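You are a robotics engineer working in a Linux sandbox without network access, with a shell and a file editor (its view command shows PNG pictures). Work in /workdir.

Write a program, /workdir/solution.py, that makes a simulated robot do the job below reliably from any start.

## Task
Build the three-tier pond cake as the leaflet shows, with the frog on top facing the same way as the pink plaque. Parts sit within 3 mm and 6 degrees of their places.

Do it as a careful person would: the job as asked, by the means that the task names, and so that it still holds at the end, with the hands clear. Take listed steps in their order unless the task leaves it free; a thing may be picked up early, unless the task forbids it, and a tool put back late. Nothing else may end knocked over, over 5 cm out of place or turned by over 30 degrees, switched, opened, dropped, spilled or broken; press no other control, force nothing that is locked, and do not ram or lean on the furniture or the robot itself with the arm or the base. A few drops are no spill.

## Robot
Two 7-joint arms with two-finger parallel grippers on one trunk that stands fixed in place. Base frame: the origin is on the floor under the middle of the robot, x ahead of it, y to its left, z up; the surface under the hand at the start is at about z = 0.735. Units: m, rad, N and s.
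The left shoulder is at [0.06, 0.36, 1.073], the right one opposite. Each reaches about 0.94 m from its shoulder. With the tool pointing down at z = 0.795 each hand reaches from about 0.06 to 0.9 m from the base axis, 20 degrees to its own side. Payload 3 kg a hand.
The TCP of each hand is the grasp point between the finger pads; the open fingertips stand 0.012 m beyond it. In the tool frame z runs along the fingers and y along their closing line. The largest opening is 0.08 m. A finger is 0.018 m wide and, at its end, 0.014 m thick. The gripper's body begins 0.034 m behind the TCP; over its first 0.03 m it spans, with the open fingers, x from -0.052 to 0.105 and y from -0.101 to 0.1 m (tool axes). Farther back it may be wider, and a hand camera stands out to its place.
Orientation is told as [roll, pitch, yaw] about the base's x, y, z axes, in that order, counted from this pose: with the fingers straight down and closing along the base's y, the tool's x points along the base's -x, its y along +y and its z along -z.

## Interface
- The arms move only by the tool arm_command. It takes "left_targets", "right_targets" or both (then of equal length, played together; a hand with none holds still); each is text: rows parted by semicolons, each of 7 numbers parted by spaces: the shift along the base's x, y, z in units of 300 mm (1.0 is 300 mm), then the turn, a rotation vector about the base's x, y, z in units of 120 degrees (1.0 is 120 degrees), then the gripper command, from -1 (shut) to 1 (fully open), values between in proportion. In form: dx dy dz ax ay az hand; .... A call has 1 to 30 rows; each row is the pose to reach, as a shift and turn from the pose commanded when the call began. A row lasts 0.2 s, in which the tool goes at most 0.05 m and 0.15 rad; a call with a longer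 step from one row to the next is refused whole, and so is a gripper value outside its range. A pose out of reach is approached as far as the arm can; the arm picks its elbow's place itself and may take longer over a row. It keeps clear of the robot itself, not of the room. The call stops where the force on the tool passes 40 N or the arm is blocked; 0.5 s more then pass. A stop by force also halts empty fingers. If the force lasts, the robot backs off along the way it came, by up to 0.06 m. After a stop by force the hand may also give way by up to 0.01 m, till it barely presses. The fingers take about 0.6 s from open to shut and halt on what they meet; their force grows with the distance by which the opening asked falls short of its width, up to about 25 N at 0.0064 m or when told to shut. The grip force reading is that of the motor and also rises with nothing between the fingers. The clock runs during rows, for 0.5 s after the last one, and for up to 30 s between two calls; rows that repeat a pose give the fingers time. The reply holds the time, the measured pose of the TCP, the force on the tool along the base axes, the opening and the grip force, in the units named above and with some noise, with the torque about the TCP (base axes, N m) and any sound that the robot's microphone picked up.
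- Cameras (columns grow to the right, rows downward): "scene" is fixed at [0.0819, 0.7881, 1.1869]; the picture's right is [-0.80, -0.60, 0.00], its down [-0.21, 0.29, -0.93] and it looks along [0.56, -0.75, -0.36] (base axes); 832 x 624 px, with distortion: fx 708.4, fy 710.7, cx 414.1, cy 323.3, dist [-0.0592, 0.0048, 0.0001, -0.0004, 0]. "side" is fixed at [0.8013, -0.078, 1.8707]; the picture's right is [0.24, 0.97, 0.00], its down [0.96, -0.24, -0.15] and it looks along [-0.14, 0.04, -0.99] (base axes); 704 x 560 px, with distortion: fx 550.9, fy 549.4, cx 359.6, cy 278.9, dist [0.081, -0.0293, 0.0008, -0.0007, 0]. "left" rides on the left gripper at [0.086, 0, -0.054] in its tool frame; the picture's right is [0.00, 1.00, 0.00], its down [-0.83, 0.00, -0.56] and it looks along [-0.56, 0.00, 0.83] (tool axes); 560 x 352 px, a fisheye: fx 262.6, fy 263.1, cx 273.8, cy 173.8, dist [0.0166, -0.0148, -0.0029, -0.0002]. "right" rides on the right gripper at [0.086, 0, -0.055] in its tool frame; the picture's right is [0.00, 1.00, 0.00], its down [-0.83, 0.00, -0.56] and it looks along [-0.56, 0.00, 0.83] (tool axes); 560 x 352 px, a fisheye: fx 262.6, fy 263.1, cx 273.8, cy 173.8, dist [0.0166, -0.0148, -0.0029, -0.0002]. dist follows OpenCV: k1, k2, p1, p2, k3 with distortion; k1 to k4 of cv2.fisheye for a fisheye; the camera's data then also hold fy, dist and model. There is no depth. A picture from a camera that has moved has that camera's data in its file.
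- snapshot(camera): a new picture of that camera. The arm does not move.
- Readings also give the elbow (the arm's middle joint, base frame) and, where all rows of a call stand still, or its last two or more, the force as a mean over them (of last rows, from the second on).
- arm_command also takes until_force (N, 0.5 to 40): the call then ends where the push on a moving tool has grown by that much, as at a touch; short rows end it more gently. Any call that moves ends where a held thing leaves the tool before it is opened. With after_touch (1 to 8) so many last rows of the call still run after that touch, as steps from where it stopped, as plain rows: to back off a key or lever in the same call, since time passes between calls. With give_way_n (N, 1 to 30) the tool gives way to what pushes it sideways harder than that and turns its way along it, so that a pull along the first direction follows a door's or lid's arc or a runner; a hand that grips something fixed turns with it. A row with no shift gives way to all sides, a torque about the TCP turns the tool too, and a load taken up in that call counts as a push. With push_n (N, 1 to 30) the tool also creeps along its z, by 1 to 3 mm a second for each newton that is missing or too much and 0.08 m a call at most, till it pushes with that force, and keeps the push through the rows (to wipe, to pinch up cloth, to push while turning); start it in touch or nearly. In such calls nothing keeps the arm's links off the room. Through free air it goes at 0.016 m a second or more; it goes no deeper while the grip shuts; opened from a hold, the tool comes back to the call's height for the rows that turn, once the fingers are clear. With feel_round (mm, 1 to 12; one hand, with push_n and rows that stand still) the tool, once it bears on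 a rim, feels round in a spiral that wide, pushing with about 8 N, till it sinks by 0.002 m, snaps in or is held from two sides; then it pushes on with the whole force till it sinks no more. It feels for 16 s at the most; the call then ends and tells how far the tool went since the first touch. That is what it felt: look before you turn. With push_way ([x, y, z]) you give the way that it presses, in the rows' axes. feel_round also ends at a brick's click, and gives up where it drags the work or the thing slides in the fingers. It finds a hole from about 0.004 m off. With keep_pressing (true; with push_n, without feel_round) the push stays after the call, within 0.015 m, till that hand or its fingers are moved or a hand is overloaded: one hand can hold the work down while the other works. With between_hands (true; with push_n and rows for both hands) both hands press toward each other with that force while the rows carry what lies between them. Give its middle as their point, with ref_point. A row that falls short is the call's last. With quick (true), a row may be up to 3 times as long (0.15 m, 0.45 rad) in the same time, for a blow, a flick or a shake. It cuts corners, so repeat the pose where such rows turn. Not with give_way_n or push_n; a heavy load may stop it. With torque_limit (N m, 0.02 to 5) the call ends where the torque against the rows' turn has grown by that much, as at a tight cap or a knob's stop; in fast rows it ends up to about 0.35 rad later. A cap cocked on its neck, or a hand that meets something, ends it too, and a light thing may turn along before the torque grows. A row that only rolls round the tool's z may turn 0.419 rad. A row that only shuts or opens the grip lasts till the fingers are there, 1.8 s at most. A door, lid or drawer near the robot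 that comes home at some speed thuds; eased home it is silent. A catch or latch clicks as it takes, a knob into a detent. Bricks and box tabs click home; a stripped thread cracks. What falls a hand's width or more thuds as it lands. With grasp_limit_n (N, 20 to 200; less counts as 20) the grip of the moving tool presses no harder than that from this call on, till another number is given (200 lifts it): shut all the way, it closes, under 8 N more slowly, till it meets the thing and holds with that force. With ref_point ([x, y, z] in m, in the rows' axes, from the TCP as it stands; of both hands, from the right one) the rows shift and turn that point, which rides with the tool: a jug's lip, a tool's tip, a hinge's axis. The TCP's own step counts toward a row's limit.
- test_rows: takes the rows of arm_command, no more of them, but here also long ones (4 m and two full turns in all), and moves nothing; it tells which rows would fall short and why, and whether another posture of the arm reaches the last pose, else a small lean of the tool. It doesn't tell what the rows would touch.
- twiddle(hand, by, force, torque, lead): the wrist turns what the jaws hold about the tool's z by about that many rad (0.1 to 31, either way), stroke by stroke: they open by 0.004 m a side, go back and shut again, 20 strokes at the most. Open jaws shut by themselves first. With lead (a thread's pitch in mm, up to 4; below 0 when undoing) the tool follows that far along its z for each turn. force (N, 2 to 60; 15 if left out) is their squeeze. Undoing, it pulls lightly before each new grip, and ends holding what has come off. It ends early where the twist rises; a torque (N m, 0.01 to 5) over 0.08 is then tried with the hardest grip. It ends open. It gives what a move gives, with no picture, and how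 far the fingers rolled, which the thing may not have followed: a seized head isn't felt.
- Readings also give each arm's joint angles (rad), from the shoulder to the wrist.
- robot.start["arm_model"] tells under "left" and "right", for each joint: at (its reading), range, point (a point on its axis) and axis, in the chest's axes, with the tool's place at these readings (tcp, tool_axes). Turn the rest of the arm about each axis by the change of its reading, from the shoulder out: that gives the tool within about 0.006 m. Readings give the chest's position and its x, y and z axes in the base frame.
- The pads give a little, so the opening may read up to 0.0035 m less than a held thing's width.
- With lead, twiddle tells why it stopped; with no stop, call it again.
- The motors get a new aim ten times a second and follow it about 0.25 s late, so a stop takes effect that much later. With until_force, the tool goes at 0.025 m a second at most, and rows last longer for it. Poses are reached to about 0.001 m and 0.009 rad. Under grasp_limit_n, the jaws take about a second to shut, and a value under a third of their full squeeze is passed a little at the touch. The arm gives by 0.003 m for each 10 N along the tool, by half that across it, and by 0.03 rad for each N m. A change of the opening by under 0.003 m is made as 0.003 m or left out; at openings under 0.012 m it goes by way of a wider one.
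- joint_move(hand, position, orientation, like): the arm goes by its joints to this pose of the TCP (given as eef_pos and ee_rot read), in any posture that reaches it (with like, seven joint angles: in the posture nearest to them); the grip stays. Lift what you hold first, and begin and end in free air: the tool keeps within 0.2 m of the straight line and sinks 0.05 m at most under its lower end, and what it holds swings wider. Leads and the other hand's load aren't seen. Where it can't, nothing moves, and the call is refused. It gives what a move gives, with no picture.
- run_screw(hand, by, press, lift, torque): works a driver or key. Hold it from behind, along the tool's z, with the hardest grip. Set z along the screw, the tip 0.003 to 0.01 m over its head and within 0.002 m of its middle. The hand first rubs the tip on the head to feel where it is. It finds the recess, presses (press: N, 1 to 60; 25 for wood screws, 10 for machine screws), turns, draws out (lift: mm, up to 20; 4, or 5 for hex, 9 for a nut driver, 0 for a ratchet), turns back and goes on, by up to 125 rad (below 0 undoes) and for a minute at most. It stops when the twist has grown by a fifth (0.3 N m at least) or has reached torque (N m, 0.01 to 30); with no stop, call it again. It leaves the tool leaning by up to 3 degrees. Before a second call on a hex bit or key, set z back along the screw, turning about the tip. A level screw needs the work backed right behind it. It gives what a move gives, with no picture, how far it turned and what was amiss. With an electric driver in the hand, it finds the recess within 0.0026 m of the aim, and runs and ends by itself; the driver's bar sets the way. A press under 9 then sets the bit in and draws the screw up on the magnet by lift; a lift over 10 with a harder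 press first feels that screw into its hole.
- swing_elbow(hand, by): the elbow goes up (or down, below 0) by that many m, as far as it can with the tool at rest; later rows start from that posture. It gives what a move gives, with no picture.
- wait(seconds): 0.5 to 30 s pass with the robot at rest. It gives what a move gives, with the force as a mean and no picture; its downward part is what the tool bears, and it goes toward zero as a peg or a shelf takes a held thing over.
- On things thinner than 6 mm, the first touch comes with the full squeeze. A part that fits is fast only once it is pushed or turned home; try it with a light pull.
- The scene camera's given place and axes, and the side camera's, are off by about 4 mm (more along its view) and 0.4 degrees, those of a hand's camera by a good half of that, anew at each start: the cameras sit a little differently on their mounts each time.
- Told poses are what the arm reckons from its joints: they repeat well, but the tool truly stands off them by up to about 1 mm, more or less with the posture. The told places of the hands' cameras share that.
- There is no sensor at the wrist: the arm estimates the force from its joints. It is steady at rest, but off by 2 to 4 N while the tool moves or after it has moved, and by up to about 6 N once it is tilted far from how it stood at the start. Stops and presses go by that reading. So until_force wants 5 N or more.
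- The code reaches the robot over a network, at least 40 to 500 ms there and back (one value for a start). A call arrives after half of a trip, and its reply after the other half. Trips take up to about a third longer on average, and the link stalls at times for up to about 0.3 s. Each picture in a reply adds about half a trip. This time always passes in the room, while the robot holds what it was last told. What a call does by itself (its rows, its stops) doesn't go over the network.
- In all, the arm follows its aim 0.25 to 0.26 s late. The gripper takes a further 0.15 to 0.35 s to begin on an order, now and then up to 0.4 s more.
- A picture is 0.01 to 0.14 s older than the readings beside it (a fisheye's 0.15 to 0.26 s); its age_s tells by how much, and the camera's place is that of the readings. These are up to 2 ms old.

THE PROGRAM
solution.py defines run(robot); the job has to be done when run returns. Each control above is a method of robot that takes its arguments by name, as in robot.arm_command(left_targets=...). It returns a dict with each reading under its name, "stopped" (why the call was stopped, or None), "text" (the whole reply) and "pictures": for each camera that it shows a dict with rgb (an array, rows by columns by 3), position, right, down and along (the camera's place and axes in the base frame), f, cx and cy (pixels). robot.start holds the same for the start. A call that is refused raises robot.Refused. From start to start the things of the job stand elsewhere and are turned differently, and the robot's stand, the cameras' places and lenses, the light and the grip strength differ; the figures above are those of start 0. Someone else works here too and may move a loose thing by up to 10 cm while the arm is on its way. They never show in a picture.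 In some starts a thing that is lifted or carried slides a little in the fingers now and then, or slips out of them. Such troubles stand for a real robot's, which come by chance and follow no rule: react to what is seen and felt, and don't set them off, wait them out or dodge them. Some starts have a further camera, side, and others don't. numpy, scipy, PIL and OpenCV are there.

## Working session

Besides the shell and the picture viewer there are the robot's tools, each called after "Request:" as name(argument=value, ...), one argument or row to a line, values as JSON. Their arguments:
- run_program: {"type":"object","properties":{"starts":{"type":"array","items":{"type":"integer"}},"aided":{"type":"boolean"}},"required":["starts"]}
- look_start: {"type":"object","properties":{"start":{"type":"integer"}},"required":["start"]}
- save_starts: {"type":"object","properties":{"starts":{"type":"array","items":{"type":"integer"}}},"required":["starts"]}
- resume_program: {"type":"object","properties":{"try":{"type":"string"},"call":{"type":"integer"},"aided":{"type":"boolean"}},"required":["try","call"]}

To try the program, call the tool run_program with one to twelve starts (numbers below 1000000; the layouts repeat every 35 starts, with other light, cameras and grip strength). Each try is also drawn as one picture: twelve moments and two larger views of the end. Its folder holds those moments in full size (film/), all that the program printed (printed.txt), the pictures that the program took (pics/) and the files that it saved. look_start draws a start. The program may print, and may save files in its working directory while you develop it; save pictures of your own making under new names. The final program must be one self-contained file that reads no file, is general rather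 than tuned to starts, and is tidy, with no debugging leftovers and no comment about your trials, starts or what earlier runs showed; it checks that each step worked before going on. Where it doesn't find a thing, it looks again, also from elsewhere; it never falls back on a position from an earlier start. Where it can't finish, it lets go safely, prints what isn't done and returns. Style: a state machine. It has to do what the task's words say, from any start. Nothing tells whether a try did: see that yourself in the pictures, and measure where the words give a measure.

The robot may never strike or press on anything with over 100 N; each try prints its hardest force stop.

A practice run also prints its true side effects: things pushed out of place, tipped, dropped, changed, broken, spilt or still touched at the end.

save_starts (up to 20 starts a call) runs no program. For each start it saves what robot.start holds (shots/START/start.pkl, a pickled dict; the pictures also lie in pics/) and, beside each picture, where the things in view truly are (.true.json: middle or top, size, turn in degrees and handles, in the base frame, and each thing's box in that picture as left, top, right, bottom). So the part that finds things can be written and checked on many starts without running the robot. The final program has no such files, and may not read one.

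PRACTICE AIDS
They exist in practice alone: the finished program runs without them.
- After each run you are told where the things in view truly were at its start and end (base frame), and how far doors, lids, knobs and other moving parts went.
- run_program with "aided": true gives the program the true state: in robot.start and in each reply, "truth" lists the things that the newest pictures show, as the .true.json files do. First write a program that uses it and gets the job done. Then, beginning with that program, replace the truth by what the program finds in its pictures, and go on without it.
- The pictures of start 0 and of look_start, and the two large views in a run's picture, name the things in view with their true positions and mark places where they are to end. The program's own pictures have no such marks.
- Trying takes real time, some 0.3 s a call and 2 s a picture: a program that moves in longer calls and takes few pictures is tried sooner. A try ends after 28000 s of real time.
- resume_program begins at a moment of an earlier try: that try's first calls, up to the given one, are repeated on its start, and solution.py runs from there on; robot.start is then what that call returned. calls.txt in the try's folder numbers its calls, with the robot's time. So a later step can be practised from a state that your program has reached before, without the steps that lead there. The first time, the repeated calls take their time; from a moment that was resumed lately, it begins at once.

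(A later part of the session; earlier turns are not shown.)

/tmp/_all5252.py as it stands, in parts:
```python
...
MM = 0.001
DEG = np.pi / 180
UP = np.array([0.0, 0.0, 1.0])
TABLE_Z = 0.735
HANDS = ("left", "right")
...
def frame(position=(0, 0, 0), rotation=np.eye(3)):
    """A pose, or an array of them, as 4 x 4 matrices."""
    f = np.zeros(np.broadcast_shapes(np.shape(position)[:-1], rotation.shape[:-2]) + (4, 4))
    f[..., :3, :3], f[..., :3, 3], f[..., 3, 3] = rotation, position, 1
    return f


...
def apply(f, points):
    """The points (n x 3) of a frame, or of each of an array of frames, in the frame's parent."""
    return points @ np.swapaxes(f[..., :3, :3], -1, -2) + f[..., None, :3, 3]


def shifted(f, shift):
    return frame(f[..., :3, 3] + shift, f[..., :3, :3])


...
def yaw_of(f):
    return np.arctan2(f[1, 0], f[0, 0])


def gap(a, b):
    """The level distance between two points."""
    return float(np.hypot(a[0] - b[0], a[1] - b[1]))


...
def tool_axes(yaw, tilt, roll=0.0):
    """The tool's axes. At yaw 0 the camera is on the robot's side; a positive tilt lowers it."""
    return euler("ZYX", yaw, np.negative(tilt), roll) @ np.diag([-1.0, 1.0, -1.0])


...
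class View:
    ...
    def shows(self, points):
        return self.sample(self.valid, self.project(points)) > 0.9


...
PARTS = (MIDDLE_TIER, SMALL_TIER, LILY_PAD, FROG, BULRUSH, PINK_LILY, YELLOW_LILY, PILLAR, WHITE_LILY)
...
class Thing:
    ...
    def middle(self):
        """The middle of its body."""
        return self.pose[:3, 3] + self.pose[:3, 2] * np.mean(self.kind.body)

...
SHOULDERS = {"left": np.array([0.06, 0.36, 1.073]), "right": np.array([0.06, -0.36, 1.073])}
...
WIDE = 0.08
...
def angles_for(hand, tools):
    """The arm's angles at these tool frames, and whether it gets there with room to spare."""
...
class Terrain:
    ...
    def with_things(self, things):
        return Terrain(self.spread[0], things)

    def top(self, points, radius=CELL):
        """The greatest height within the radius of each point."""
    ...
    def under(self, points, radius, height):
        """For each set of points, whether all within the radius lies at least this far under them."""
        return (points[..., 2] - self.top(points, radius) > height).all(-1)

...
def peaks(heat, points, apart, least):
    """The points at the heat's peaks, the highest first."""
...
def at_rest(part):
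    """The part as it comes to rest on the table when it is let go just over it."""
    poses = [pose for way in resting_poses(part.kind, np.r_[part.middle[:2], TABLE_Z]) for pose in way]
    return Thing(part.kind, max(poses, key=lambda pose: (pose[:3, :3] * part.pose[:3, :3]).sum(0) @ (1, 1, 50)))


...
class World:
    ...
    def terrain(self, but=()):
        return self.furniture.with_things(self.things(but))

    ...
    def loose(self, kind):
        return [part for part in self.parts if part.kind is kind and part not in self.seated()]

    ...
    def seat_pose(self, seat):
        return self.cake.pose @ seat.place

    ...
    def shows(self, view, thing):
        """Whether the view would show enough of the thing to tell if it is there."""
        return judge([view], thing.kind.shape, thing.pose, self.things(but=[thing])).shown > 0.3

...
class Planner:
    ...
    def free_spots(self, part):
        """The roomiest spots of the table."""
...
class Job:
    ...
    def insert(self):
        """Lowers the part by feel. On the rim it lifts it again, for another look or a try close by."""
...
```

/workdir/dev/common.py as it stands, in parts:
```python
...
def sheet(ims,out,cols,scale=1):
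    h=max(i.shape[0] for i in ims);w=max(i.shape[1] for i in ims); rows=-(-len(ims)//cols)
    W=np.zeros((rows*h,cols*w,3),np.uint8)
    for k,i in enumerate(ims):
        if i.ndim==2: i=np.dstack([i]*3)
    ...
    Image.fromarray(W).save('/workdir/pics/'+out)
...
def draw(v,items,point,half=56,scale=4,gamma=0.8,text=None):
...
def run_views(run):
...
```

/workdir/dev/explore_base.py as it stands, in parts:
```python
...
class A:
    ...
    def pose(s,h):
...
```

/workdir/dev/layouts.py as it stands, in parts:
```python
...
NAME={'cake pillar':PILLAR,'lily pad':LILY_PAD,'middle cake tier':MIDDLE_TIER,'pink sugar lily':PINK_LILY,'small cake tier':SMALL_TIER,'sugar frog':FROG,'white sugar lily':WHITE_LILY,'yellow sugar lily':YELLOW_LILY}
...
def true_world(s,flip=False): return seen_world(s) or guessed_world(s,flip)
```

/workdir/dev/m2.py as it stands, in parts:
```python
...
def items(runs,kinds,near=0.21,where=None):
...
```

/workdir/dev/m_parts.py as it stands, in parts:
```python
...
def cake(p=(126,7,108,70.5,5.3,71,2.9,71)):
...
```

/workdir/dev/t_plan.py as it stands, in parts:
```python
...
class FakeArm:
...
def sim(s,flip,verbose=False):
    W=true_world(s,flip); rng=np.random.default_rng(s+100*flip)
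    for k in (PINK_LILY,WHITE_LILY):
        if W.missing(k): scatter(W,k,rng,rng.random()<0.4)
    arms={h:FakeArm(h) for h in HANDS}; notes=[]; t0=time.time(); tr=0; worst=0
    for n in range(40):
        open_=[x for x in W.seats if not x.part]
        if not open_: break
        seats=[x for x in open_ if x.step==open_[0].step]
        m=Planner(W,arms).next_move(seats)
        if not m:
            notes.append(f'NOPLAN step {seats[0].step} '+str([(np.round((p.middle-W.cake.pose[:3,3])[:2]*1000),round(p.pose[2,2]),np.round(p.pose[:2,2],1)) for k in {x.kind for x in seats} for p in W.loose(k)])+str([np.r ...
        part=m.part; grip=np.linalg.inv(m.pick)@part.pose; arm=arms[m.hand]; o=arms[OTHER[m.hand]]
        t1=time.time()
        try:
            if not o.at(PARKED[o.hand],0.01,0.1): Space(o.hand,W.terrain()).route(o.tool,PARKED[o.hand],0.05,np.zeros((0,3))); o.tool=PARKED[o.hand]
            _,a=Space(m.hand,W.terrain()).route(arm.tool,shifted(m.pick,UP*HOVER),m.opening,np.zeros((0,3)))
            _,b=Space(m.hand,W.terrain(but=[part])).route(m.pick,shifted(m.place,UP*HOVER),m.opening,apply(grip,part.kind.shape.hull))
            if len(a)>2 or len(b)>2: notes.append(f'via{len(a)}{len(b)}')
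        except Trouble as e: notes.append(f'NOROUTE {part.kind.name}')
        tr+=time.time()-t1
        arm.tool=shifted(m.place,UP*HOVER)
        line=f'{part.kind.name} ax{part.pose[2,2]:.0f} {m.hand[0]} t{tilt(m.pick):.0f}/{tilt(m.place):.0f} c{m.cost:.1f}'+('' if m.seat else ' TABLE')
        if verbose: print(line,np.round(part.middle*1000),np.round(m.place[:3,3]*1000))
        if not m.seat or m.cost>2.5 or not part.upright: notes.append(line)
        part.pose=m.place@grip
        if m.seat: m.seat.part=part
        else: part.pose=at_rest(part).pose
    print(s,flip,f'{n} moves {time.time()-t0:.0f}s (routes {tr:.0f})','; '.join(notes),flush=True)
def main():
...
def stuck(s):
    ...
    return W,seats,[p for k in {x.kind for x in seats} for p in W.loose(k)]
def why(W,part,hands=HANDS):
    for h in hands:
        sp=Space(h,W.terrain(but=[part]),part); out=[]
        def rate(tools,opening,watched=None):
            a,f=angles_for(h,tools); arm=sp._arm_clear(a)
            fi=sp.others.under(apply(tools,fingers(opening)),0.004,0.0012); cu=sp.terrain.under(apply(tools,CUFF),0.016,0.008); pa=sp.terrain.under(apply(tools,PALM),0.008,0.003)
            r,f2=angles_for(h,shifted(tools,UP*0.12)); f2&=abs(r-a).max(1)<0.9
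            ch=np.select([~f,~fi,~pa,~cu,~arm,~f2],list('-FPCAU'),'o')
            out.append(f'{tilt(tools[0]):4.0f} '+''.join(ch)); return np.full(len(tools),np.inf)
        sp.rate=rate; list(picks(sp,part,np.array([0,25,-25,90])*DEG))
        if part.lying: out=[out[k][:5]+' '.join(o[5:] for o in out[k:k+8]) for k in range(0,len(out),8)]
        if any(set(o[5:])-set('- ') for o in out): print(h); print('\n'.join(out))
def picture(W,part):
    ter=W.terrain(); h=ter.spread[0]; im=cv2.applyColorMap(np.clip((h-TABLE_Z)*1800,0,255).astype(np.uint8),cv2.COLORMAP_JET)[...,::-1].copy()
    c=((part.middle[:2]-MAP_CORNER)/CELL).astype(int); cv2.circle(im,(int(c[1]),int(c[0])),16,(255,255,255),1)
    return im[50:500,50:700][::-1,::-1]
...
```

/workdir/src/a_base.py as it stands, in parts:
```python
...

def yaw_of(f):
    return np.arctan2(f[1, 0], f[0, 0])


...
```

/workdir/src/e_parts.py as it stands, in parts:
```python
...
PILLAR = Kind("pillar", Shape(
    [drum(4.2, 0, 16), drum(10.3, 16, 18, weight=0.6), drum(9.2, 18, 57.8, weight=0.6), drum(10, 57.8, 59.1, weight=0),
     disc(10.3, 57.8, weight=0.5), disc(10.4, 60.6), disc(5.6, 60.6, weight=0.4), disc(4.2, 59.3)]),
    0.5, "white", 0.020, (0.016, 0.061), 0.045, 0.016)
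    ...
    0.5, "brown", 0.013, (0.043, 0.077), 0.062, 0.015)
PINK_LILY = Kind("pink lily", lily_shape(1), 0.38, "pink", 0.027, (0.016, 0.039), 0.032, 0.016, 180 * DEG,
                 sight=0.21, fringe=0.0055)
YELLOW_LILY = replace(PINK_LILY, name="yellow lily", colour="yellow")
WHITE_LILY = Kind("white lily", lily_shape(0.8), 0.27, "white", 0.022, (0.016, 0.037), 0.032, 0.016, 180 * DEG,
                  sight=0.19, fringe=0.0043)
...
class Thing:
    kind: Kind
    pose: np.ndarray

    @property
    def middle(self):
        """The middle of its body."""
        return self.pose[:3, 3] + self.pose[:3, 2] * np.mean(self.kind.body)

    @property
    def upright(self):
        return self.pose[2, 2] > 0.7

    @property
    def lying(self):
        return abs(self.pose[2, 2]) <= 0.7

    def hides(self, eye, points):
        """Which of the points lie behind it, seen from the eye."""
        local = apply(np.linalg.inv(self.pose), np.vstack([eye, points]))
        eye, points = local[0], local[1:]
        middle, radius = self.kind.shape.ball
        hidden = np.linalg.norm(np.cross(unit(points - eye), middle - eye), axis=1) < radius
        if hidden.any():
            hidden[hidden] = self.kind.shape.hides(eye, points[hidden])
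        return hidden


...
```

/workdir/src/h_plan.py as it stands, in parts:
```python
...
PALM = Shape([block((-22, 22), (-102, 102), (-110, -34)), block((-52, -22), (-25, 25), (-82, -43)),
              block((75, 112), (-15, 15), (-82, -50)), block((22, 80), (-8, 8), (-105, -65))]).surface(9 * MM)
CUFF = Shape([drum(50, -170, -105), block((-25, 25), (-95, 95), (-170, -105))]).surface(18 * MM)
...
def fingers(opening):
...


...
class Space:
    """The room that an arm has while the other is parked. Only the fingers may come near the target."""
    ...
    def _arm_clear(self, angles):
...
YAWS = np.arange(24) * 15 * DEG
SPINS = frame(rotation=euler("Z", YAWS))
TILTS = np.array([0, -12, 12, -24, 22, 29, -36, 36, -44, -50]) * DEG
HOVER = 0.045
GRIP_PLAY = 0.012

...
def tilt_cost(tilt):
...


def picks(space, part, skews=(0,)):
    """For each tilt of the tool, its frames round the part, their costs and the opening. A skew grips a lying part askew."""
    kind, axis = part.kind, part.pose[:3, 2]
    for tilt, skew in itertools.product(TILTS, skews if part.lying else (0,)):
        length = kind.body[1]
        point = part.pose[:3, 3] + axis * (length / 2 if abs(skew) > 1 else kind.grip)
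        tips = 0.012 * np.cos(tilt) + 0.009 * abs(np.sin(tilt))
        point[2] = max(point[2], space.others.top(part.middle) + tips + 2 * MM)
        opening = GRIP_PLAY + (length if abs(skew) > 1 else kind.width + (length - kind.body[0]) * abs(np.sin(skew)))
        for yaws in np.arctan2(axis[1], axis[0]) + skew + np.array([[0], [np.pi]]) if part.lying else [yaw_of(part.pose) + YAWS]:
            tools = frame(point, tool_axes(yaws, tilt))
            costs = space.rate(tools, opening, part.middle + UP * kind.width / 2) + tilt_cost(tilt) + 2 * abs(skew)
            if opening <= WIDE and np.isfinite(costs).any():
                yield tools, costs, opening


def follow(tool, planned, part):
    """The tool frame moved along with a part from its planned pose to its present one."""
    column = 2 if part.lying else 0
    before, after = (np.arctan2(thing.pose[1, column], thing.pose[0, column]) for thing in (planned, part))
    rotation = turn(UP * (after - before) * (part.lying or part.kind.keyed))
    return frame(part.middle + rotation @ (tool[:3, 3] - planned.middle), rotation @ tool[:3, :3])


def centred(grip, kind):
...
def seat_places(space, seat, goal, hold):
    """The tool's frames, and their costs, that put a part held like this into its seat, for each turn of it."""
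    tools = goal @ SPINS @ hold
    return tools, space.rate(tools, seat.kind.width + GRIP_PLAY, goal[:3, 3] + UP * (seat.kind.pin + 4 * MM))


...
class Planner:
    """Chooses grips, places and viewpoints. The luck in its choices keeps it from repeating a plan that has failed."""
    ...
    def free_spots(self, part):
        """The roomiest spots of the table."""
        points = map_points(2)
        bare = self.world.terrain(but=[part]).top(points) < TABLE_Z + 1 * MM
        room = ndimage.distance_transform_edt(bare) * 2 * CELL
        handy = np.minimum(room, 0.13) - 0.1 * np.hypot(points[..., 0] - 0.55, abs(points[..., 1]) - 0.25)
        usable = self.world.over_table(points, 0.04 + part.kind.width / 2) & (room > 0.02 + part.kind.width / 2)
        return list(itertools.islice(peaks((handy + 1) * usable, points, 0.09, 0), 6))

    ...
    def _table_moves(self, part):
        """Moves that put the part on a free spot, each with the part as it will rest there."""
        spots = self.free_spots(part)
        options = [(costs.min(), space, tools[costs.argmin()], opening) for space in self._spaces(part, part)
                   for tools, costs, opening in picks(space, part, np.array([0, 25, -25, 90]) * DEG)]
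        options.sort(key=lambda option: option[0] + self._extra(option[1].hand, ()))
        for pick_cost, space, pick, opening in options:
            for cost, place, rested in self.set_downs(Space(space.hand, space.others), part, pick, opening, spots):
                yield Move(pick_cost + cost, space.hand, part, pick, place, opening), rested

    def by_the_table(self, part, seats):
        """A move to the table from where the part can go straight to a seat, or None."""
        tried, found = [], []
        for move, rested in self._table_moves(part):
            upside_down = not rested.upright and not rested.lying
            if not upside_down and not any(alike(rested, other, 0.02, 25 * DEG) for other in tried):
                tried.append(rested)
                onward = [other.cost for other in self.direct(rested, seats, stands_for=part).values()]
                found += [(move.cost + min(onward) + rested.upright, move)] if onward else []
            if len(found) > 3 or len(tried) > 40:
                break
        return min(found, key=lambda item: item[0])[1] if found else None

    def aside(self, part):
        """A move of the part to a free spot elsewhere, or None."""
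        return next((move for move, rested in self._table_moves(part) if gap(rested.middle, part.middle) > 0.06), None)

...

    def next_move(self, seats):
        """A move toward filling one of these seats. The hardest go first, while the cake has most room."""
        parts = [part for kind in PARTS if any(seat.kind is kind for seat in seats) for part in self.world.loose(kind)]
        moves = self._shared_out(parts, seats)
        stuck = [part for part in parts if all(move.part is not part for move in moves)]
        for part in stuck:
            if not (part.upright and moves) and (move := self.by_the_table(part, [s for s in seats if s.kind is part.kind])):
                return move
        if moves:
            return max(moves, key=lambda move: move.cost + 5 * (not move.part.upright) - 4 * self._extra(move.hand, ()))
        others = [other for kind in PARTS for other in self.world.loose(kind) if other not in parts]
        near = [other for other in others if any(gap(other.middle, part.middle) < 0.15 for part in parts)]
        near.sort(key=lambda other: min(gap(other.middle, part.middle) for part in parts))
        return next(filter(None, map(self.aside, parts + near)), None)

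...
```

View /workdir/pics/tmp.png

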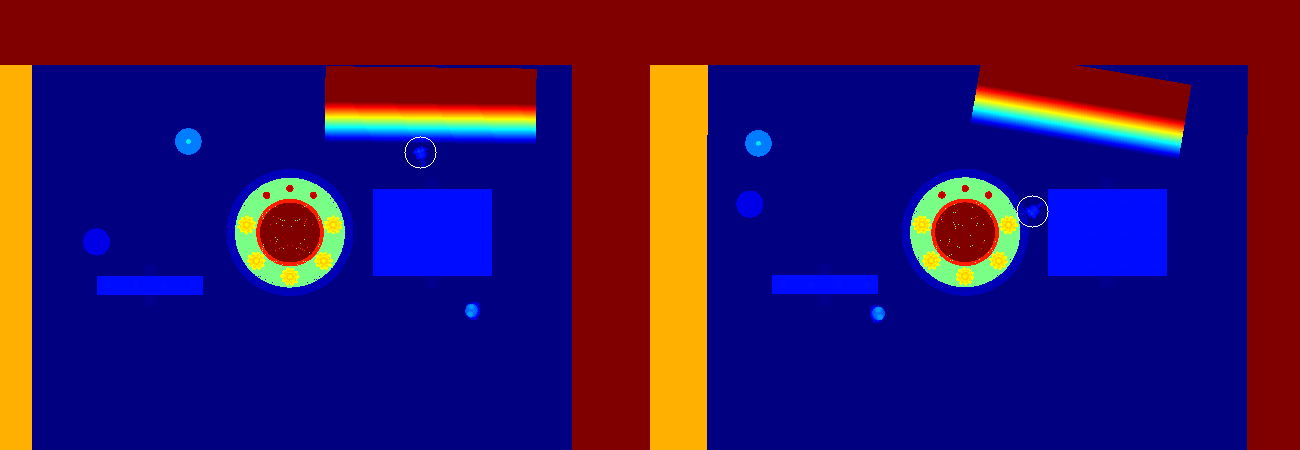

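```bash
cd /workdir && export OPENBLAS_NUM_THREADS=1; python - <<'E'
s=open('src/h_plan.py').read()
a=s.index('def picks('); b=s.index('def follow(')
s=s[:a]+'''def picks(space, part, skews=(0,)):
    """Batches of tool frames round the part, with their costs and the opening. A skew grips a lying part askew."""
    kind, axis = part.kind, part.pose[:3, 2]
    low, high = kind.body
    bearings = np.arctan2(axis[1], axis[0]) + np.array([[0], [np.pi]]) if part.lying else [yaw_of(part.pose) + YAWS]
    for tilt, skew, yaws in itertools.product(TILTS, skews if part.lying else (0,), bearings):
        if abs(skew) > 1:
            width, places = high, [high / 2]
        elif part.upright:
            width, places = kind.width, [kind.grip]
        else:
            width = kind.width * np.cos(skew) + (high - low) * abs(np.sin(skew))
            places = [(low + high) / 2] if skew or not part.lying else [kind.grip, low + 0.008]
        for place, play in itertools.product(places, GRIP_PLAYS):
            point = part.pose[:3, 3] + axis * place
            point[2] = max(point[2], space.others.top(part.middle) + 0.012 * np.cos(tilt) + 0.009 * abs(np.sin(tilt)) + 2 * MM)
            tools = frame(point, tool_axes(yaws + skew, tilt))
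            costs = space.rate(tools, width + play, part.middle + UP * kind.width / 2)
            if width + play <= WIDE and np.isfinite(costs).any():
                yield tools, costs + tilt_cost(tilt) + 2 * abs(skew) + 100 * (GRIP_PLAYS[0] - play), width + play
                break


'''+s[b:]
s=s.replace("GRIP_PLAY = 0.012","GRIP_PLAYS = (0.012, 0.006)\nSKEWS = np.array([0, 15, -15, 30, -30, 45, -45, 90]) * DEG")
s=s.replace("seat.kind.width + GRIP_PLAY,","seat.kind.width + GRIP_PLAYS[0],")
s=s.replace("picks(space, part, np.array([0, 25, -25, 90]) * DEG)","picks(space, part, SKEWS)")
s=s.replace('''        return next(filter(None, map(self.aside, parts + near)), None)''','''        fresh = sorted((part for part in parts + near if part.set_downs < MOST_SET_DOWNS), key=lambda part: part.set_downs)
        return next(filter(None, map(self.aside, fresh)), None)''')
s=s.replace("HOVER = 0.045","HOVER = 0.045\nMOST_SET_DOWNS = 3")
open('src/h_plan.py','w').write(s)
s=open('src/e_parts.py').read()
s=s.replace("    kind: Kind\n    pose: np.ndarray\n","    kind: Kind\n    pose: np.ndarray\n    set_downs: int = 0       # how often it has been put back on the table\n")
s=s.replace("(0.016, 0.039), 0.032,","(0.016, 0.039), 0.035,").replace("(0.016, 0.037), 0.032,","(0.016, 0.037), 0.035,")
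open('src/e_parts.py','w').write(s)
s=open('dev/t_plan.py').read()
s=s.replace("else: part.pose=at_rest(part).pose","else: part.pose=at_rest(part).pose; part.set_downs+=1")
a=s.index('def why('); b=s.index('def picture(')
s=s[:a]+'''def why(W,part,hands=HANDS):
    for h in hands:
        sp=Space(h,W.terrain(but=[part]),part); out={}
        def rate(tools,opening,watched=None):
            a,f=angles_for(h,tools); arm=sp._arm_clear(a)
            fi=sp.others.under(apply(tools,fingers(opening)),0.002,0.0012); cu=sp.terrain.under(apply(tools,CUFF),0.014,0.008); pa=sp.terrain.under(apply(tools,PALM),0.006,0.003)
            r,f2=angles_for(h,shifted(tools,UP*0.12)); f2&=abs(r-a).max(1)<0.9
            ch=np.select([~f,~fi,~pa,~cu,~arm,~f2],list('-FPCAU'),'o')
            out.setdefault(round(tilt(tools[0])),[]).append(''.join(ch)); return np.full(len(tools),np.inf)
        sp.rate=rate; list(picks(sp,part,SKEWS))
        out=[f'{t:4d} '+('' if part.lying else ' ').join(o) for t,o in out.items()]
        if any(set(o[5:])-set('- ') for o in out): print(h); print('\\n'.join(out))
'''+s[b:]
s=s.replace("; '.join(notes)","; '.join(notes)[:int(os.environ.get('N',420))]")
open('dev/t_plan.py','w').write(s)
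E
cat > /tmp/a.py <<'E'
import sys; sys.path.insert(0,'/workdir/dev')
from t_plan import *
W=true_world(27); p=[p for p in W.parts if p.pose[2,2]<-0.7][0]; p.pose[:2,3]=(0.62,0.3); W.parts=[p]
print(W.racks.pose[:3,3]); why(W,p,['left'])
P=Planner(W,{h:FakeArm(h) for h in HANDS}); import collections
print(collections.Counter((round(tilt(m.pick)),round(tilt(m.place)),round(r.pose[2,2])) for m,r in P._table_moves(p)))
E
python /tmp/a.py & python dev/t_plan.py 0 14 22; wait
```

```text
[ 0.68479286 -0.36483558  0.73496455]
left
   0 oooFFFF----FoooFFFFFFFFF oooFFFF----FoooFFFFFFFFF
 -12 oooFFFFF----o---FFFFFFFF oooFFFFF----o---FFFFFFFF
  12 o---F-----FFoooFFFFF---F o---F-----FFoooFFFFF---F
 -24 oooFFFFFF--FU--FFFFFFFFF ooFFFFFFF--FU--FFFFFFFFF
  22 U---------FFoooFFFFFF--F U---------FFooFFFFFFF--F
  29 A---------FFoooFFFFFF--F A---------FFooFFFFFFF--F
 -36 ooPFFFFFF-----PFFFFFFFFF ooFFFFFFF-----PFFFFFFFFF
  36 ----------FFPPPFFFFFF--- ----------FFPPFFFFFFF---
 -44 oCPFFFFFFF----PFFFFFFFFF oCFFFFFFFF----PFFFFFFFFF
 -50 oCPFFFFFFF----PFFFFFFFFF oCFFFFFFFF----FFFFFFFFFF
Counter({(12, 12, -1): 33, (22, 22, -1): 33, (-12, -12, -1): 31, (0, 0, -1): 31, (-24, -24, -1): 30, (29, 29, -1): 26, (-36, -36, -1): 25, (-50, 29, 0): 24, (-44, -44, -1): 20, (-50, -50, -1): 16, (29, -50, 0): 14})
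14 0 22 moves 20s (routes 3) yellow lily ax0 r t-24/-24 c5.0 TABLE; yellow lily ax0 r t-44/46 c1.6; white lily ax-0 r t12/12 c2.6 TABLE; white lily ax0 r t-24/66 c0.8
22 0 16 moves 13s (routes 2) NOPLAN step 6 [(array([  41., -135.]), 0, array([-0.7,  0.7]))][array([42.,  0.])]
```

```bash
cd /workdir && export OPENBLAS_NUM_THREADS=1; cat > /tmp/a.py <<'E'
import sys; sys.path.insert(0,'/workdir/dev')
from t_plan import *
W,seats,parts=stuck(22); why(W,parts[0],['right']); p=parts[0]; print(p.pose, W.cake.pose[:3,3], W.racks.pose[:3,3])
V,L=run_views('016_start22')
vs=sorted([v for v in V.values() if v.shows(p.middle[None])[0]],key=lambda v:np.linalg.norm(v.eye-p.middle))[:2]
sheet([draw(v,[(t.kind.shape,t.pose) for t in (p,W.cake,W.racks)],p.middle,100,3) for v in vs],'tmp.png',2)
E
python /tmp/a.py & python dev/t_plan.py 0 26 27; wait
```

```text
right
   0 FFFFFFFFFFFFPFPFFFFFPPPPFFFFFF----FF
 -12 FFFFFFFFFFFFPPFFFFFFPPPPFFFFFFFF--FF
  12 FFFFFFFFFFFFFFPPFFFFPP--FFFFFF----FF
 -24 FFFFFFFFFFFFPPFF--FFPPPP--FFFFFF--FF
  22 FFFFFFFFFFFFFF--FF--FF--FF--FF--FF--
  29 FFFF----FF--FF--FF--PP--FF--FF--FF--
 -36 FFFFFFFFFFFFFFFFFFFFPPPP--FFFFFF--FF
  36 FFFF----FF--FF--FF--PP--FF--FF--FF--
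 -44 FFFFFFFFFFFFFFFFFFFFFFPP----FFFF----
 -50 FFFFFFFFFFFFFFFFFF--FFFP----FFFFFF--
[[-0.1563272   0.7225365  -0.67342618  0.69442039]
 [-0.14416829  0.65781464  0.73925328 -0.18497025]
 [ 0.97712707  0.2126521   0.00133253  0.745974  ]
 [ 0.          0.          0.          1.        ]] [ 0.63533467 -0.03020826  0.73500371] [ 0.63499119 -0.31489177  0.73498315]
26 0 20 moves 22s (routes 3) pillar ax-0 l t-12/-12 c0.7 TABLE; pillar ax0 r t29/-61 c1.8; white lily ax-1 r t-36/-36 c2.0 TABLE; white lily ax-1 r t-24/-24 c1.0 TABLE; white lily ax-1 r t-24/-24 c1.0 TABLE; NOPLAN step 6 [(array([-182., -455.]), -1, array([0., 0.]))][array([-42.,   0.])]
27 0 24 moves 16s (routes 3) pillar ax-0 l t-44/46 c1.6; pink lily ax-1 r t-24/-24 c3.5 TABLE; white lily ax1 r t-24/-24 c3.0 TABLE; pink lily ax-1 r t-24/-24 c1.1 TABLE; pink lily ax-1 r t29/-50 c3.0 TABLE; pink lily ax0 r t22/-68 c1.2; via33
```

View /workdir/pics/tmp.png

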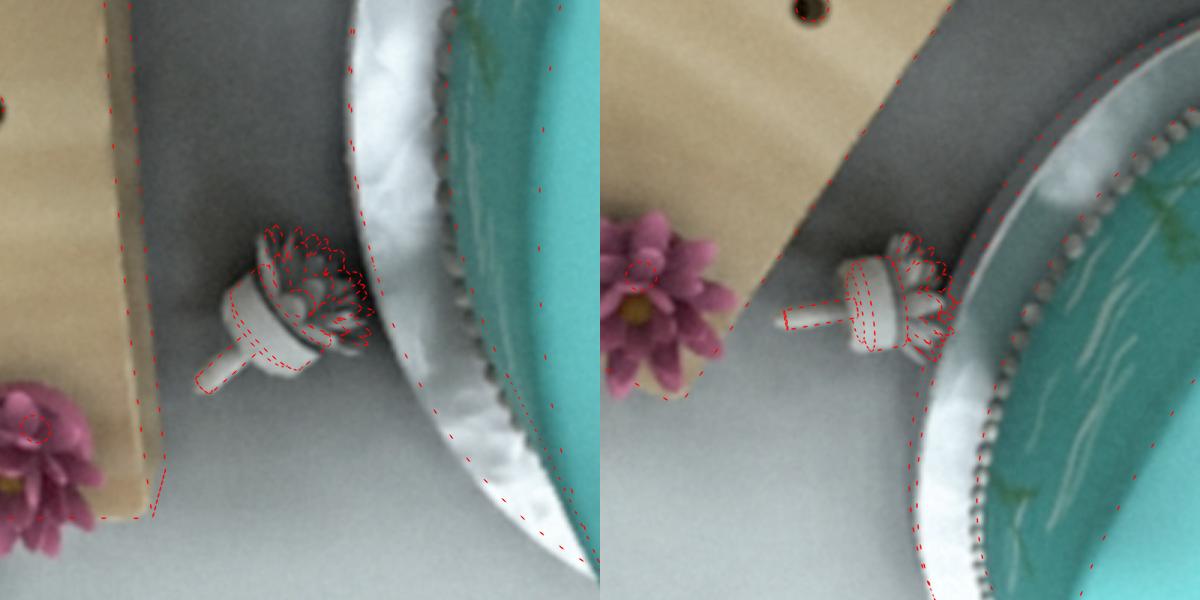

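```bash
cd /workdir && export OPENBLAS_NUM_THREADS=1; cat > /tmp/a.py <<'E'
import sys; sys.path.insert(0,'/workdir/dev')
from t_plan import *
import collections
W,seats,parts=stuck(26); p=parts[0]; why(W,p,['right'])
P=Planner(W,{h:FakeArm(h) for h in HANDS}); print(np.round(P.free_spots(p),2))
print(collections.Counter((round(tilt(m.pick)),round(tilt(m.place)),round(r.pose[2,2])) for m,r in P._table_moves(p)))
W=true_world(22); p=[p for p in W.parts if p.lying][0]; why(W,p,['right'])
E
python /tmp/a.py
```

```text
right
   0 PA----AAAAAAPAPAAAPPPPAA PA----AAAAAAPAPAAAPPPPAA
 -12 ------AAACPPPAAAAAAA---- ------AAACPPPAAAAAAA----
  12 PAA---------------PPPPPP PAA---------------PPPPPP
 -24 -A--PPCCCPPPPCAAoooooA-- -A--PPCCCPPPPCAAoooooA--
  22 PAP---------UA--PPPPPPPP PAP---------UA--PPPPPPPP
  29 PAPP------------PPPPPPPP PAPP------------PPPPPPPP
 -36 ---PPPPCPPPPPAAoooooo-o- ---PPPPCPPPPPAAoooooo-o-
  36 PPPP-----------PPPPPPPPP PPPP-----------PPPPPPPPP
 -44 ---PPPPCPPPPPAAoooooooo- ---PPPPCPPPPPAAoooooooo-
 -50 ---PPPPCPPPPPAooooooooo- ---PPPPCPPPPPAooooooooo-
[[ 0.84  0.26  0.74]
 [ 0.92  0.21  0.74]
 [ 0.92  0.3   0.74]
 [ 0.55 -0.44  0.74]
 [ 0.55 -0.34  0.74]
 [ 0.75  0.24  0.74]]
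Counter({(-36, -36, -1): 12, (-24, -24, -1): 11, (-44, -44, -1): 11, (-50, -50, -1): 7, (-50, 29, 0): 3})
right
   0 FFFFFFFFFFFFPFPFFFFFPPPPFFFFFF----FF
 -12 FFFFFFFFFFFFPPFFFFFFPPPPFFFFFFFF--FF
  12 FFFFFFFFFFFFFFPPFFFFPP--FFFFFF----FF
 -24 FFFFFFFFFFFFPPFF--FFPPPP--FFFFFF--FF
  22 FFFFFFFFFFFFFF--FF--FF--FF--FF--FF--
  29 FFFF----FF--FF--FF--PP--FF--FF--FF--
 -36 FFFFFFFFFFFFFFFFFFFFPPPP--FFFFFF--FF
  36 FFFF----FF--FF--FF--PP--FF--FF--FF--
 -44 FFFFFFFFFFFFFFFFFFFFFFPP----FFFF----
 -50 FFFFFFFFFFFFFFFFFF--FFFP----FFFFFF--
```

```bash
cd /workdir && export OPENBLAS_NUM_THREADS=1; python - <<'E'
s=open('src/h_plan.py').read()
s=s.replace('''        handy = np.minimum(room, 0.13) - 0.1 * np.hypot(points[..., 0] - 0.55, abs(points[..., 1]) - 0.25)''','''        handy = np.minimum(room, 0.1) - 0.2 * np.hypot(points[..., 0] - 0.55, abs(points[..., 1]) - 0.25)''')
s=s.replace("peaks((handy + 1) * usable, points, 0.09, 0), 6))","peaks((handy + 1) * usable, points, 0.07, 0), 10))")
s=s.replace('''    def next_move(self, seats):
        """A move toward filling one of these seats. The hardest go first, while the cake has most room."""
''','''    def _gets_boxed_in(self, part):
        """Whether no hand will get at the part where it is, once the cake has grown."""
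        world = self.world
        step = next(seat.step for seat in world.seats if seat.kind is part.kind)
        built = [Thing(seat.kind, world.seat_pose(seat)) for seat in world.seats if seat.step <= step]
        terrain = world.furniture.with_things([world.cake, world.racks, world.leaflet] + built)
        return not any(next(picks(Space(hand, terrain, part), part, SKEWS), None) for hand in HANDS)

    def rescue(self):
        """A move that takes a part away from the cake's side while that is still possible, or None."""
        near = [part for kind in PARTS for part in self.world.loose(kind)
                if part.pose[2, 3] < TABLE_Z + 0.04 and gap(part.middle, self.world.cake.middle) < 0.2]
        return next(filter(None, (self.aside(part) for part in near if self._gets_boxed_in(part))), None)

    def next_move(self, seats):
        """A move toward filling one of these seats. The hardest go first, while the cake has most room."""
''')
open('src/h_plan.py','w').write(s)
s=open('dev/t_plan.py').read()
s=s.replace("m=Planner(W,arms).next_move(seats)","m=Planner(W,arms).rescue()\n        if m: notes.append('RESCUE step %d'%seats[0].step)\n        m=m or Planner(W,arms).next_move(seats)")
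open('dev/t_plan.py','w').write(s)
E
python dev/t_plan.py 0 22 27 7 30 33 29 & python dev/t_plan.py 0 26 12 16 8 9 10; wait
```

```text
22 0 16 moves 34s (routes 2) NOPLAN step 6 [(array([  41., -135.]), 0, array([-0.7,  0.7]))][array([42.,  0.])]
27 0 22 moves 18s (routes 3) pillar ax-0 l t-44/46 c1.6; pink lily ax-1 r t-24/-24 c5.4 TABLE; pink lily ax-1 l t-50/29 c3.2 TABLE; pink lily ax0 r t22/-68 c2.5; via33
7 0 4 moves 4s (routes 1) small tier ax1 l t-0/-0 c0.1 TABLE; NOPLAN step 2 [(array([212., 410.]), 1, array([ 0., -0.]))][array([-30., -30.])]
26 0 22 moves 61s (routes 3) pillar ax-0 l t-12/-12 c0.7 TABLE; pillar ax0 r t29/-61 c1.8; white lily ax-1 r t-36/-36 c1.9 TABLE; white lily ax-1 r t-12/-12 c0.4 TABLE; frog ax1 r t-12/-12 c0.4 TABLE; frog ax1 r t-12/-12 c0.4 TABLE; white lily ax-1 r t-12/-12 c0.4 TABLE; NOPLAN step 6 [(array([-182., -359.]), -1, array([0., 0.]))][array([-42.,   0.])]
30 0 3 moves 9s (routes 1) NOPLAN step 2 [(array([195.,  -3.]), 1, array([ 0., -0.]))][array([-30., -30.])]
33 0 5 moves 7s (routes 1) pillar ax0 l t-0/-0 c1.4 TABLE; pillar ax0 l t-24/66 c1.8; lily pad ax1 l t-24/-24 c2.6 TABLE; NOPLAN step 2 [(array([245., 186.]), 1, array([0., 0.]))][array([-30.,  30.])]
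12 0 20 moves 15s (routes 3) white lily ax0 r t-36/54 c1.5; white lily ax1 r t-0/-0 c2.8; NOROUTE frog
16 0 21 moves 17s (routes 3) white lily ax0 r t12/12 c2.6 TABLE; white lily ax0 l t-24/66 c1.1
29 0 24 moves 26s (routes 3) RESCUE step 2; white lily ax0 l t-12/-12 c4.0 TABLE; white lily ax0 r t-50/-50 c4.5 TABLE; white lily ax1 r t-0/-0 c1.0 TABLE; pink lily ax0 r t-24/-24 c5.5 TABLE; pink lily ax0 l t-24/66 c1.1; white lily ax0 l t-36/54 c1.3; white lily ax0 r t-24/66 c1.1
8 0 23 moves 25s (routes 3) frog ax1 r t-24/-24 c1.1 TABLE; pink lily ax0 r t-24/-24 c7.2 TABLE; pink lily ax0 r t-44/46 c1.5; white lily ax0 r t-0/-0 c1.2 TABLE; white lily ax0 r t-44/46 c2.6; white lily ax0 r t-24/66 c1.0
9 0 20 moves 11s (routes 3) 
10 0 20 moves 13s (routes 3) 
```

```bash
cd /workdir && export OPENBLAS_NUM_THREADS=1; cat > /tmp/a.py <<'E'
import sys; sys.path.insert(0,'/workdir/dev')
from t_plan import *
ims=[]
for s in (7,30,33):
    W,seats,parts=stuck(s); p=parts[0]; print(s,np.round(p.middle*1000),'racks',np.round(W.racks.pose[:2,3]*1000)); why(W,p); ims.append(picture(W,p))
    print([ (t['name'],np.round(t['centre'],3).tolist()) for t in load_truth(s) if t['name'] not in NAME and 'cake' not in t['name'] and t['centre'][0]>0.85][:6])
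sheet(ims,'tmp.png',2,0.8)
E
python /tmp/a.py
```

```text
7 [945. 319. 773.] racks [ 737. -376.]
left
   0 ------------------------ ------------------------
 -12 ------------------------ ------------------------
  12 ------------------------ ------------------------
 -24 ------------------------ ------------------------
  22 ------------------------ ------------------------
  29 ------------------------ ------------------------
 -36 ------------------------ ------------------------
  36 ------------------------ ------------------------
 -44 ----------------------P- ----------------------P-
 -50 ------------------------ ------------------------
[]
30 [880.  17. 773.] racks [ 683. -267.]
[]
33 [930. 206. 773.] racks [ 684. -263.]
left
   0 ------------------------ ------------------------
 -12 ------------------------ ------------------------
  12 ------------------------ ------------------------
 -24 ------------------------ ------------------------
  22 ------------------------ ------------------------
  29 ------------------------ ------------------------
 -36 -------A---------------- -------A----------------
  36 -------------------A---- -------------------A----
 -44 -------A---------------- -------A----------------
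 -50 ------------------------ ------------------------
[]
```

View /workdir/pics/tmp.png

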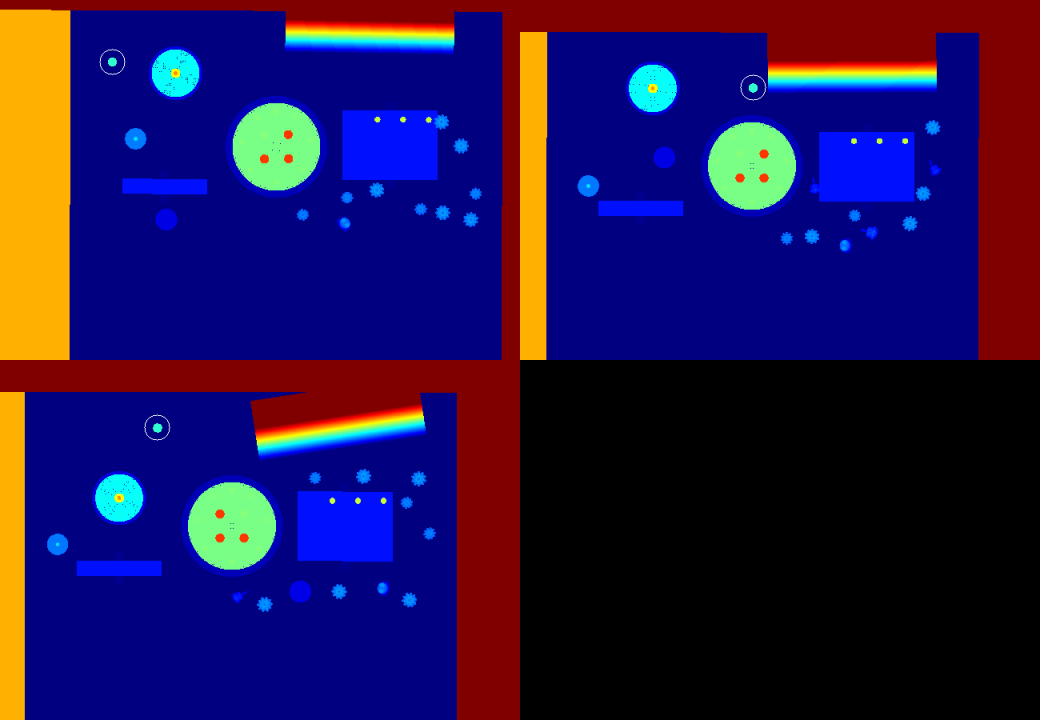

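```bash
cd /workdir && export OPENBLAS_NUM_THREADS=1; python - <<'E'
s=open('src/h_plan.py').read()
a=s.index('def picks('); b=s.index('def follow(')
s=s[:a]+'''def grips(part, skew):
    """The width between the jaws, and the ways to take the part: where along its axis, and how far short of it."""
    kind = part.kind
    low, high = kind.body
    if abs(skew) > 1:
        return high, [(high / 2, 0)]
    if part.upright:
        return kind.width, [(kind.grip, 0), (max(kind.grip, high - 0.011), SHALLOW)]
    if part.lying and not skew:
        return kind.width, [(kind.grip, 0), (low + 0.008, 0)]
    return kind.width * np.cos(skew) + (high - low) * abs(np.sin(skew)), [((low + high) / 2, 0)]


def picks(space, part, skews=(0,)):
    """Batches of tool frames round the part, with their costs and the opening. A skew grips a lying part askew."""
    axis = part.pose[:3, 2]
    if part.lying:
        bearings = bearing_of(axis) + np.array([[0], [np.pi]])
    else:
        bearings = [YAWS + bearing_of(part.pose[:3, 0] if part.kind.keyed else part.middle - SHOULDERS[space.hand])]
    for tilt, skew, yaws in itertools.product(TILTS, skews if part.lying else (0,), bearings):
        width, ways = grips(part, skew)
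        lowest = space.others.top(part.middle) + 0.012 * np.cos(tilt) + 0.009 * abs(np.sin(tilt)) + 2 * MM
        for (place, short), play in itertools.product(ways, GRIP_PLAYS):
            point = part.pose[:3, 3] + axis * place
            tools = frame(np.r_[point[:2], max(point[2], lowest)], tool_axes(yaws + skew, tilt)) @ frame(-UP * short)
            costs = space.rate(tools, width + play, part.middle + UP * part.kind.width / 2)
            if width + play <= WIDE and np.isfinite(costs).any():
                yield tools, costs + tilt_cost(tilt) + 2 * abs(skew) + 200 * (GRIP_PLAYS[0] - play + short), width + play
                break


'''+s[b:]
s=s.replace("MOST_SET_DOWNS = 3","SHALLOW = 0.006\nMOST_SET_DOWNS = 3")
s=s.replace("29, -36, 36, -44, -50])","29, -36, 36, -44, 42, -50, -56])")
s=s.replace('''        """A move of the part to a free spot elsewhere, or None."""
        return next((move for move, rested in self._table_moves(part) if gap(rested.middle, part.middle) > 0.06), None)''','''        """A move of the part to a free spot elsewhere, or None. If it can be helped, it won't be upside down there."""
        spare = None
        for move, rested in self._table_moves(part):
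            if gap(rested.middle, part.middle) > 0.06 or part.upside_down and not rested.upside_down:
                if not rested.upside_down:
                    return move
                spare = spare or move
        return spare''')
s=s.replace('''            upside_down = not rested.upright and not rested.lying
            if not upside_down and not any''','''            if not rested.upside_down and not any''')
s=s.replace("gap(other.middle, part.middle) < 0.15 for","gap(other.middle, part.middle) < 0.2 for")
s=s.replace("before, after = (np.arctan2(thing.pose[1, column], thing.pose[0, column]) for thing in (planned, part))","before, after = (bearing_of(thing.pose[:3, column]) for thing in (planned, part))")
open('src/h_plan.py','w').write(s)
s=open('src/e_parts.py').read()
s=s.replace('''    def hides(self, eye, points):
        """Which of the points lie behind it''','''    @property
    def upside_down(self):
        return self.pose[2, 2] < -0.7

    def hides(self, eye, points):
        """Which of the points lie behind it''')
open('src/e_parts.py','w').write(s)
s=open('src/a_base.py').read()
s=s.replace('''def yaw_of(f):
    return np.arctan2(f[1, 0], f[0, 0])''','''def bearing_of(direction):
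    return np.arctan2(direction[1], direction[0])


def yaw_of(f):
    return bearing_of(f[:3, 0])''')
open('src/a_base.py','w').write(s)
E
python dev/t_plan.py 0 7 30 33 & python dev/t_plan.py 0 26 12; wait;  cat > /tmp/a.py <<'E'
import sys; sys.path.insert(0,'/workdir/dev')
from t_plan import *
for s in (7,30,33):
    W=true_world(s); p=max([p for p in W.parts if p.kind is PILLAR],key=lambda p:p.middle[0]); print(s,np.round(p.middle*1000)); why(W,p,['left'])
E
python /tmp/a.py | grep -v "^ *-\?[0-9]* [- ]*$"
```

```text
7 0 20 moves 14s (routes 3) pillar ax1 l t-50/-50 c5.1
30 0 3 moves 11s (routes 0) NOPLAN step 2 [(array([195.,  -3.]), 1, array([ 0., -0.]))][array([-30.,  30.])]
33 0 20 moves 21s (routes 2) pillar ax0 l t-0/-0 c1.4 TABLE; pillar ax0 l t-24/66 c1.8; pillar ax1 l t-36/-36 c3.6; white lily ax0 r t-50/-50 c2.8 TABLE; white lily ax0 r t-50/40 c1.4; NOPLAN step 8 [(array([188., 106.]), 1, array([ 0., -0.]))][array([0., 0.])]
26 0 23 moves 83s (routes 3) pillar ax-0 l t-12/-12 c0.7 TABLE; pillar ax0 r t29/-61 c1.8; white lily ax-1 r t-36/-36 c1.8 TABLE; frog ax1 r t-12/-12 c0.4 TABLE; white lily ax-1 r t29/-50 c2.2 TABLE; white lily ax0 r t-0/-0 c1.1 TABLE; frog ax1 r t-12/-12 c0.4 TABLE; frog ax1 r t-12/-12 c0.4 TABLE; NOPLAN step 6 [(array([-182., -239.]), 0, array([0.9, 0.5]))][array([-42.,   0.])]
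12 0 20 moves 17s (routes 3) white lily ax0 r t-36/54 c1.5; NOROUTE frog
7 [945. 319. 773.]
left
 -36 ------------------------ ------------------------ ------------Po---------- ------------Po----------
  36 ------------------------ ------------------------ PP---------------------P PP---------------------P
 -44 ------------P----------- ------------P----------- ------------P----------- ------------P-----------
  42 PP---------------------P PP---------------------P P----------------------- P-----------------------
 -50 ------------P----------- ------------P----------- ----------P-P-o--------- ----------P-P-o---------
 -56 ------------P----------- ------------P----------- ----------P-P-P--------- ----------P-P-P---------
30 [915. 430. 773.]
left
 -24 ------------PP---------- ------------PP---------- ------------PPo--------- ------------PPo---------
  22 PP---------------------P PP---------------------P PP---------------------P PP---------------------P
  29 PPo-------------------PP PPo-------------------PP Poo-------------------PP Poo-------------------PP
 -36 ---------P--P-oo-------- ---------P--P-oo-------- ---------P--P-oo-------- ---------P--P-oo--------
  36 P-oP-----------------PP- P-oP-----------------PP- P-oP-----------------PP- P-oP-----------------PP-
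 -44 ---------PP-P-oo-------- ---------PP-P-oo-------- ---------PP-P-oo-------- ---------PP-P-oo--------
  42 P-oP-----------------PP- P-oP-----------------PP- P-oP-----------------PP- P-oP-----------------PP-
 -50 ---------PP-P-oo-------- ---------PP-P-oo-------- ---------PP-P-oo-------- ---------PP-P-oo--------
 -56 ---------PP-P-CC-------- ---------PP-P-CC-------- ---------PP-P-CC-------- ---------PP-P-CC--------
33 [930. 206. 773.]
left
 -36 ------------A----------- ------------A----------- ------------oo---------- ------------oo----------
  36 A----------------------- A----------------------- oo---------------------P oo---------------------P
 -44 ------------A----------- ------------A----------- ------------A-o--------- ------------A-o---------
  42 A----------------------- A----------------------- A-o-------------------P- A-o-------------------P-
 -50 ------------A----------- ------------A----------- ----------A-A-o--------- ----------A-A-o---------
 -56 ------------A----------- ------------A----------- ----------A-A-o--------- ----------A-A-o---------
```

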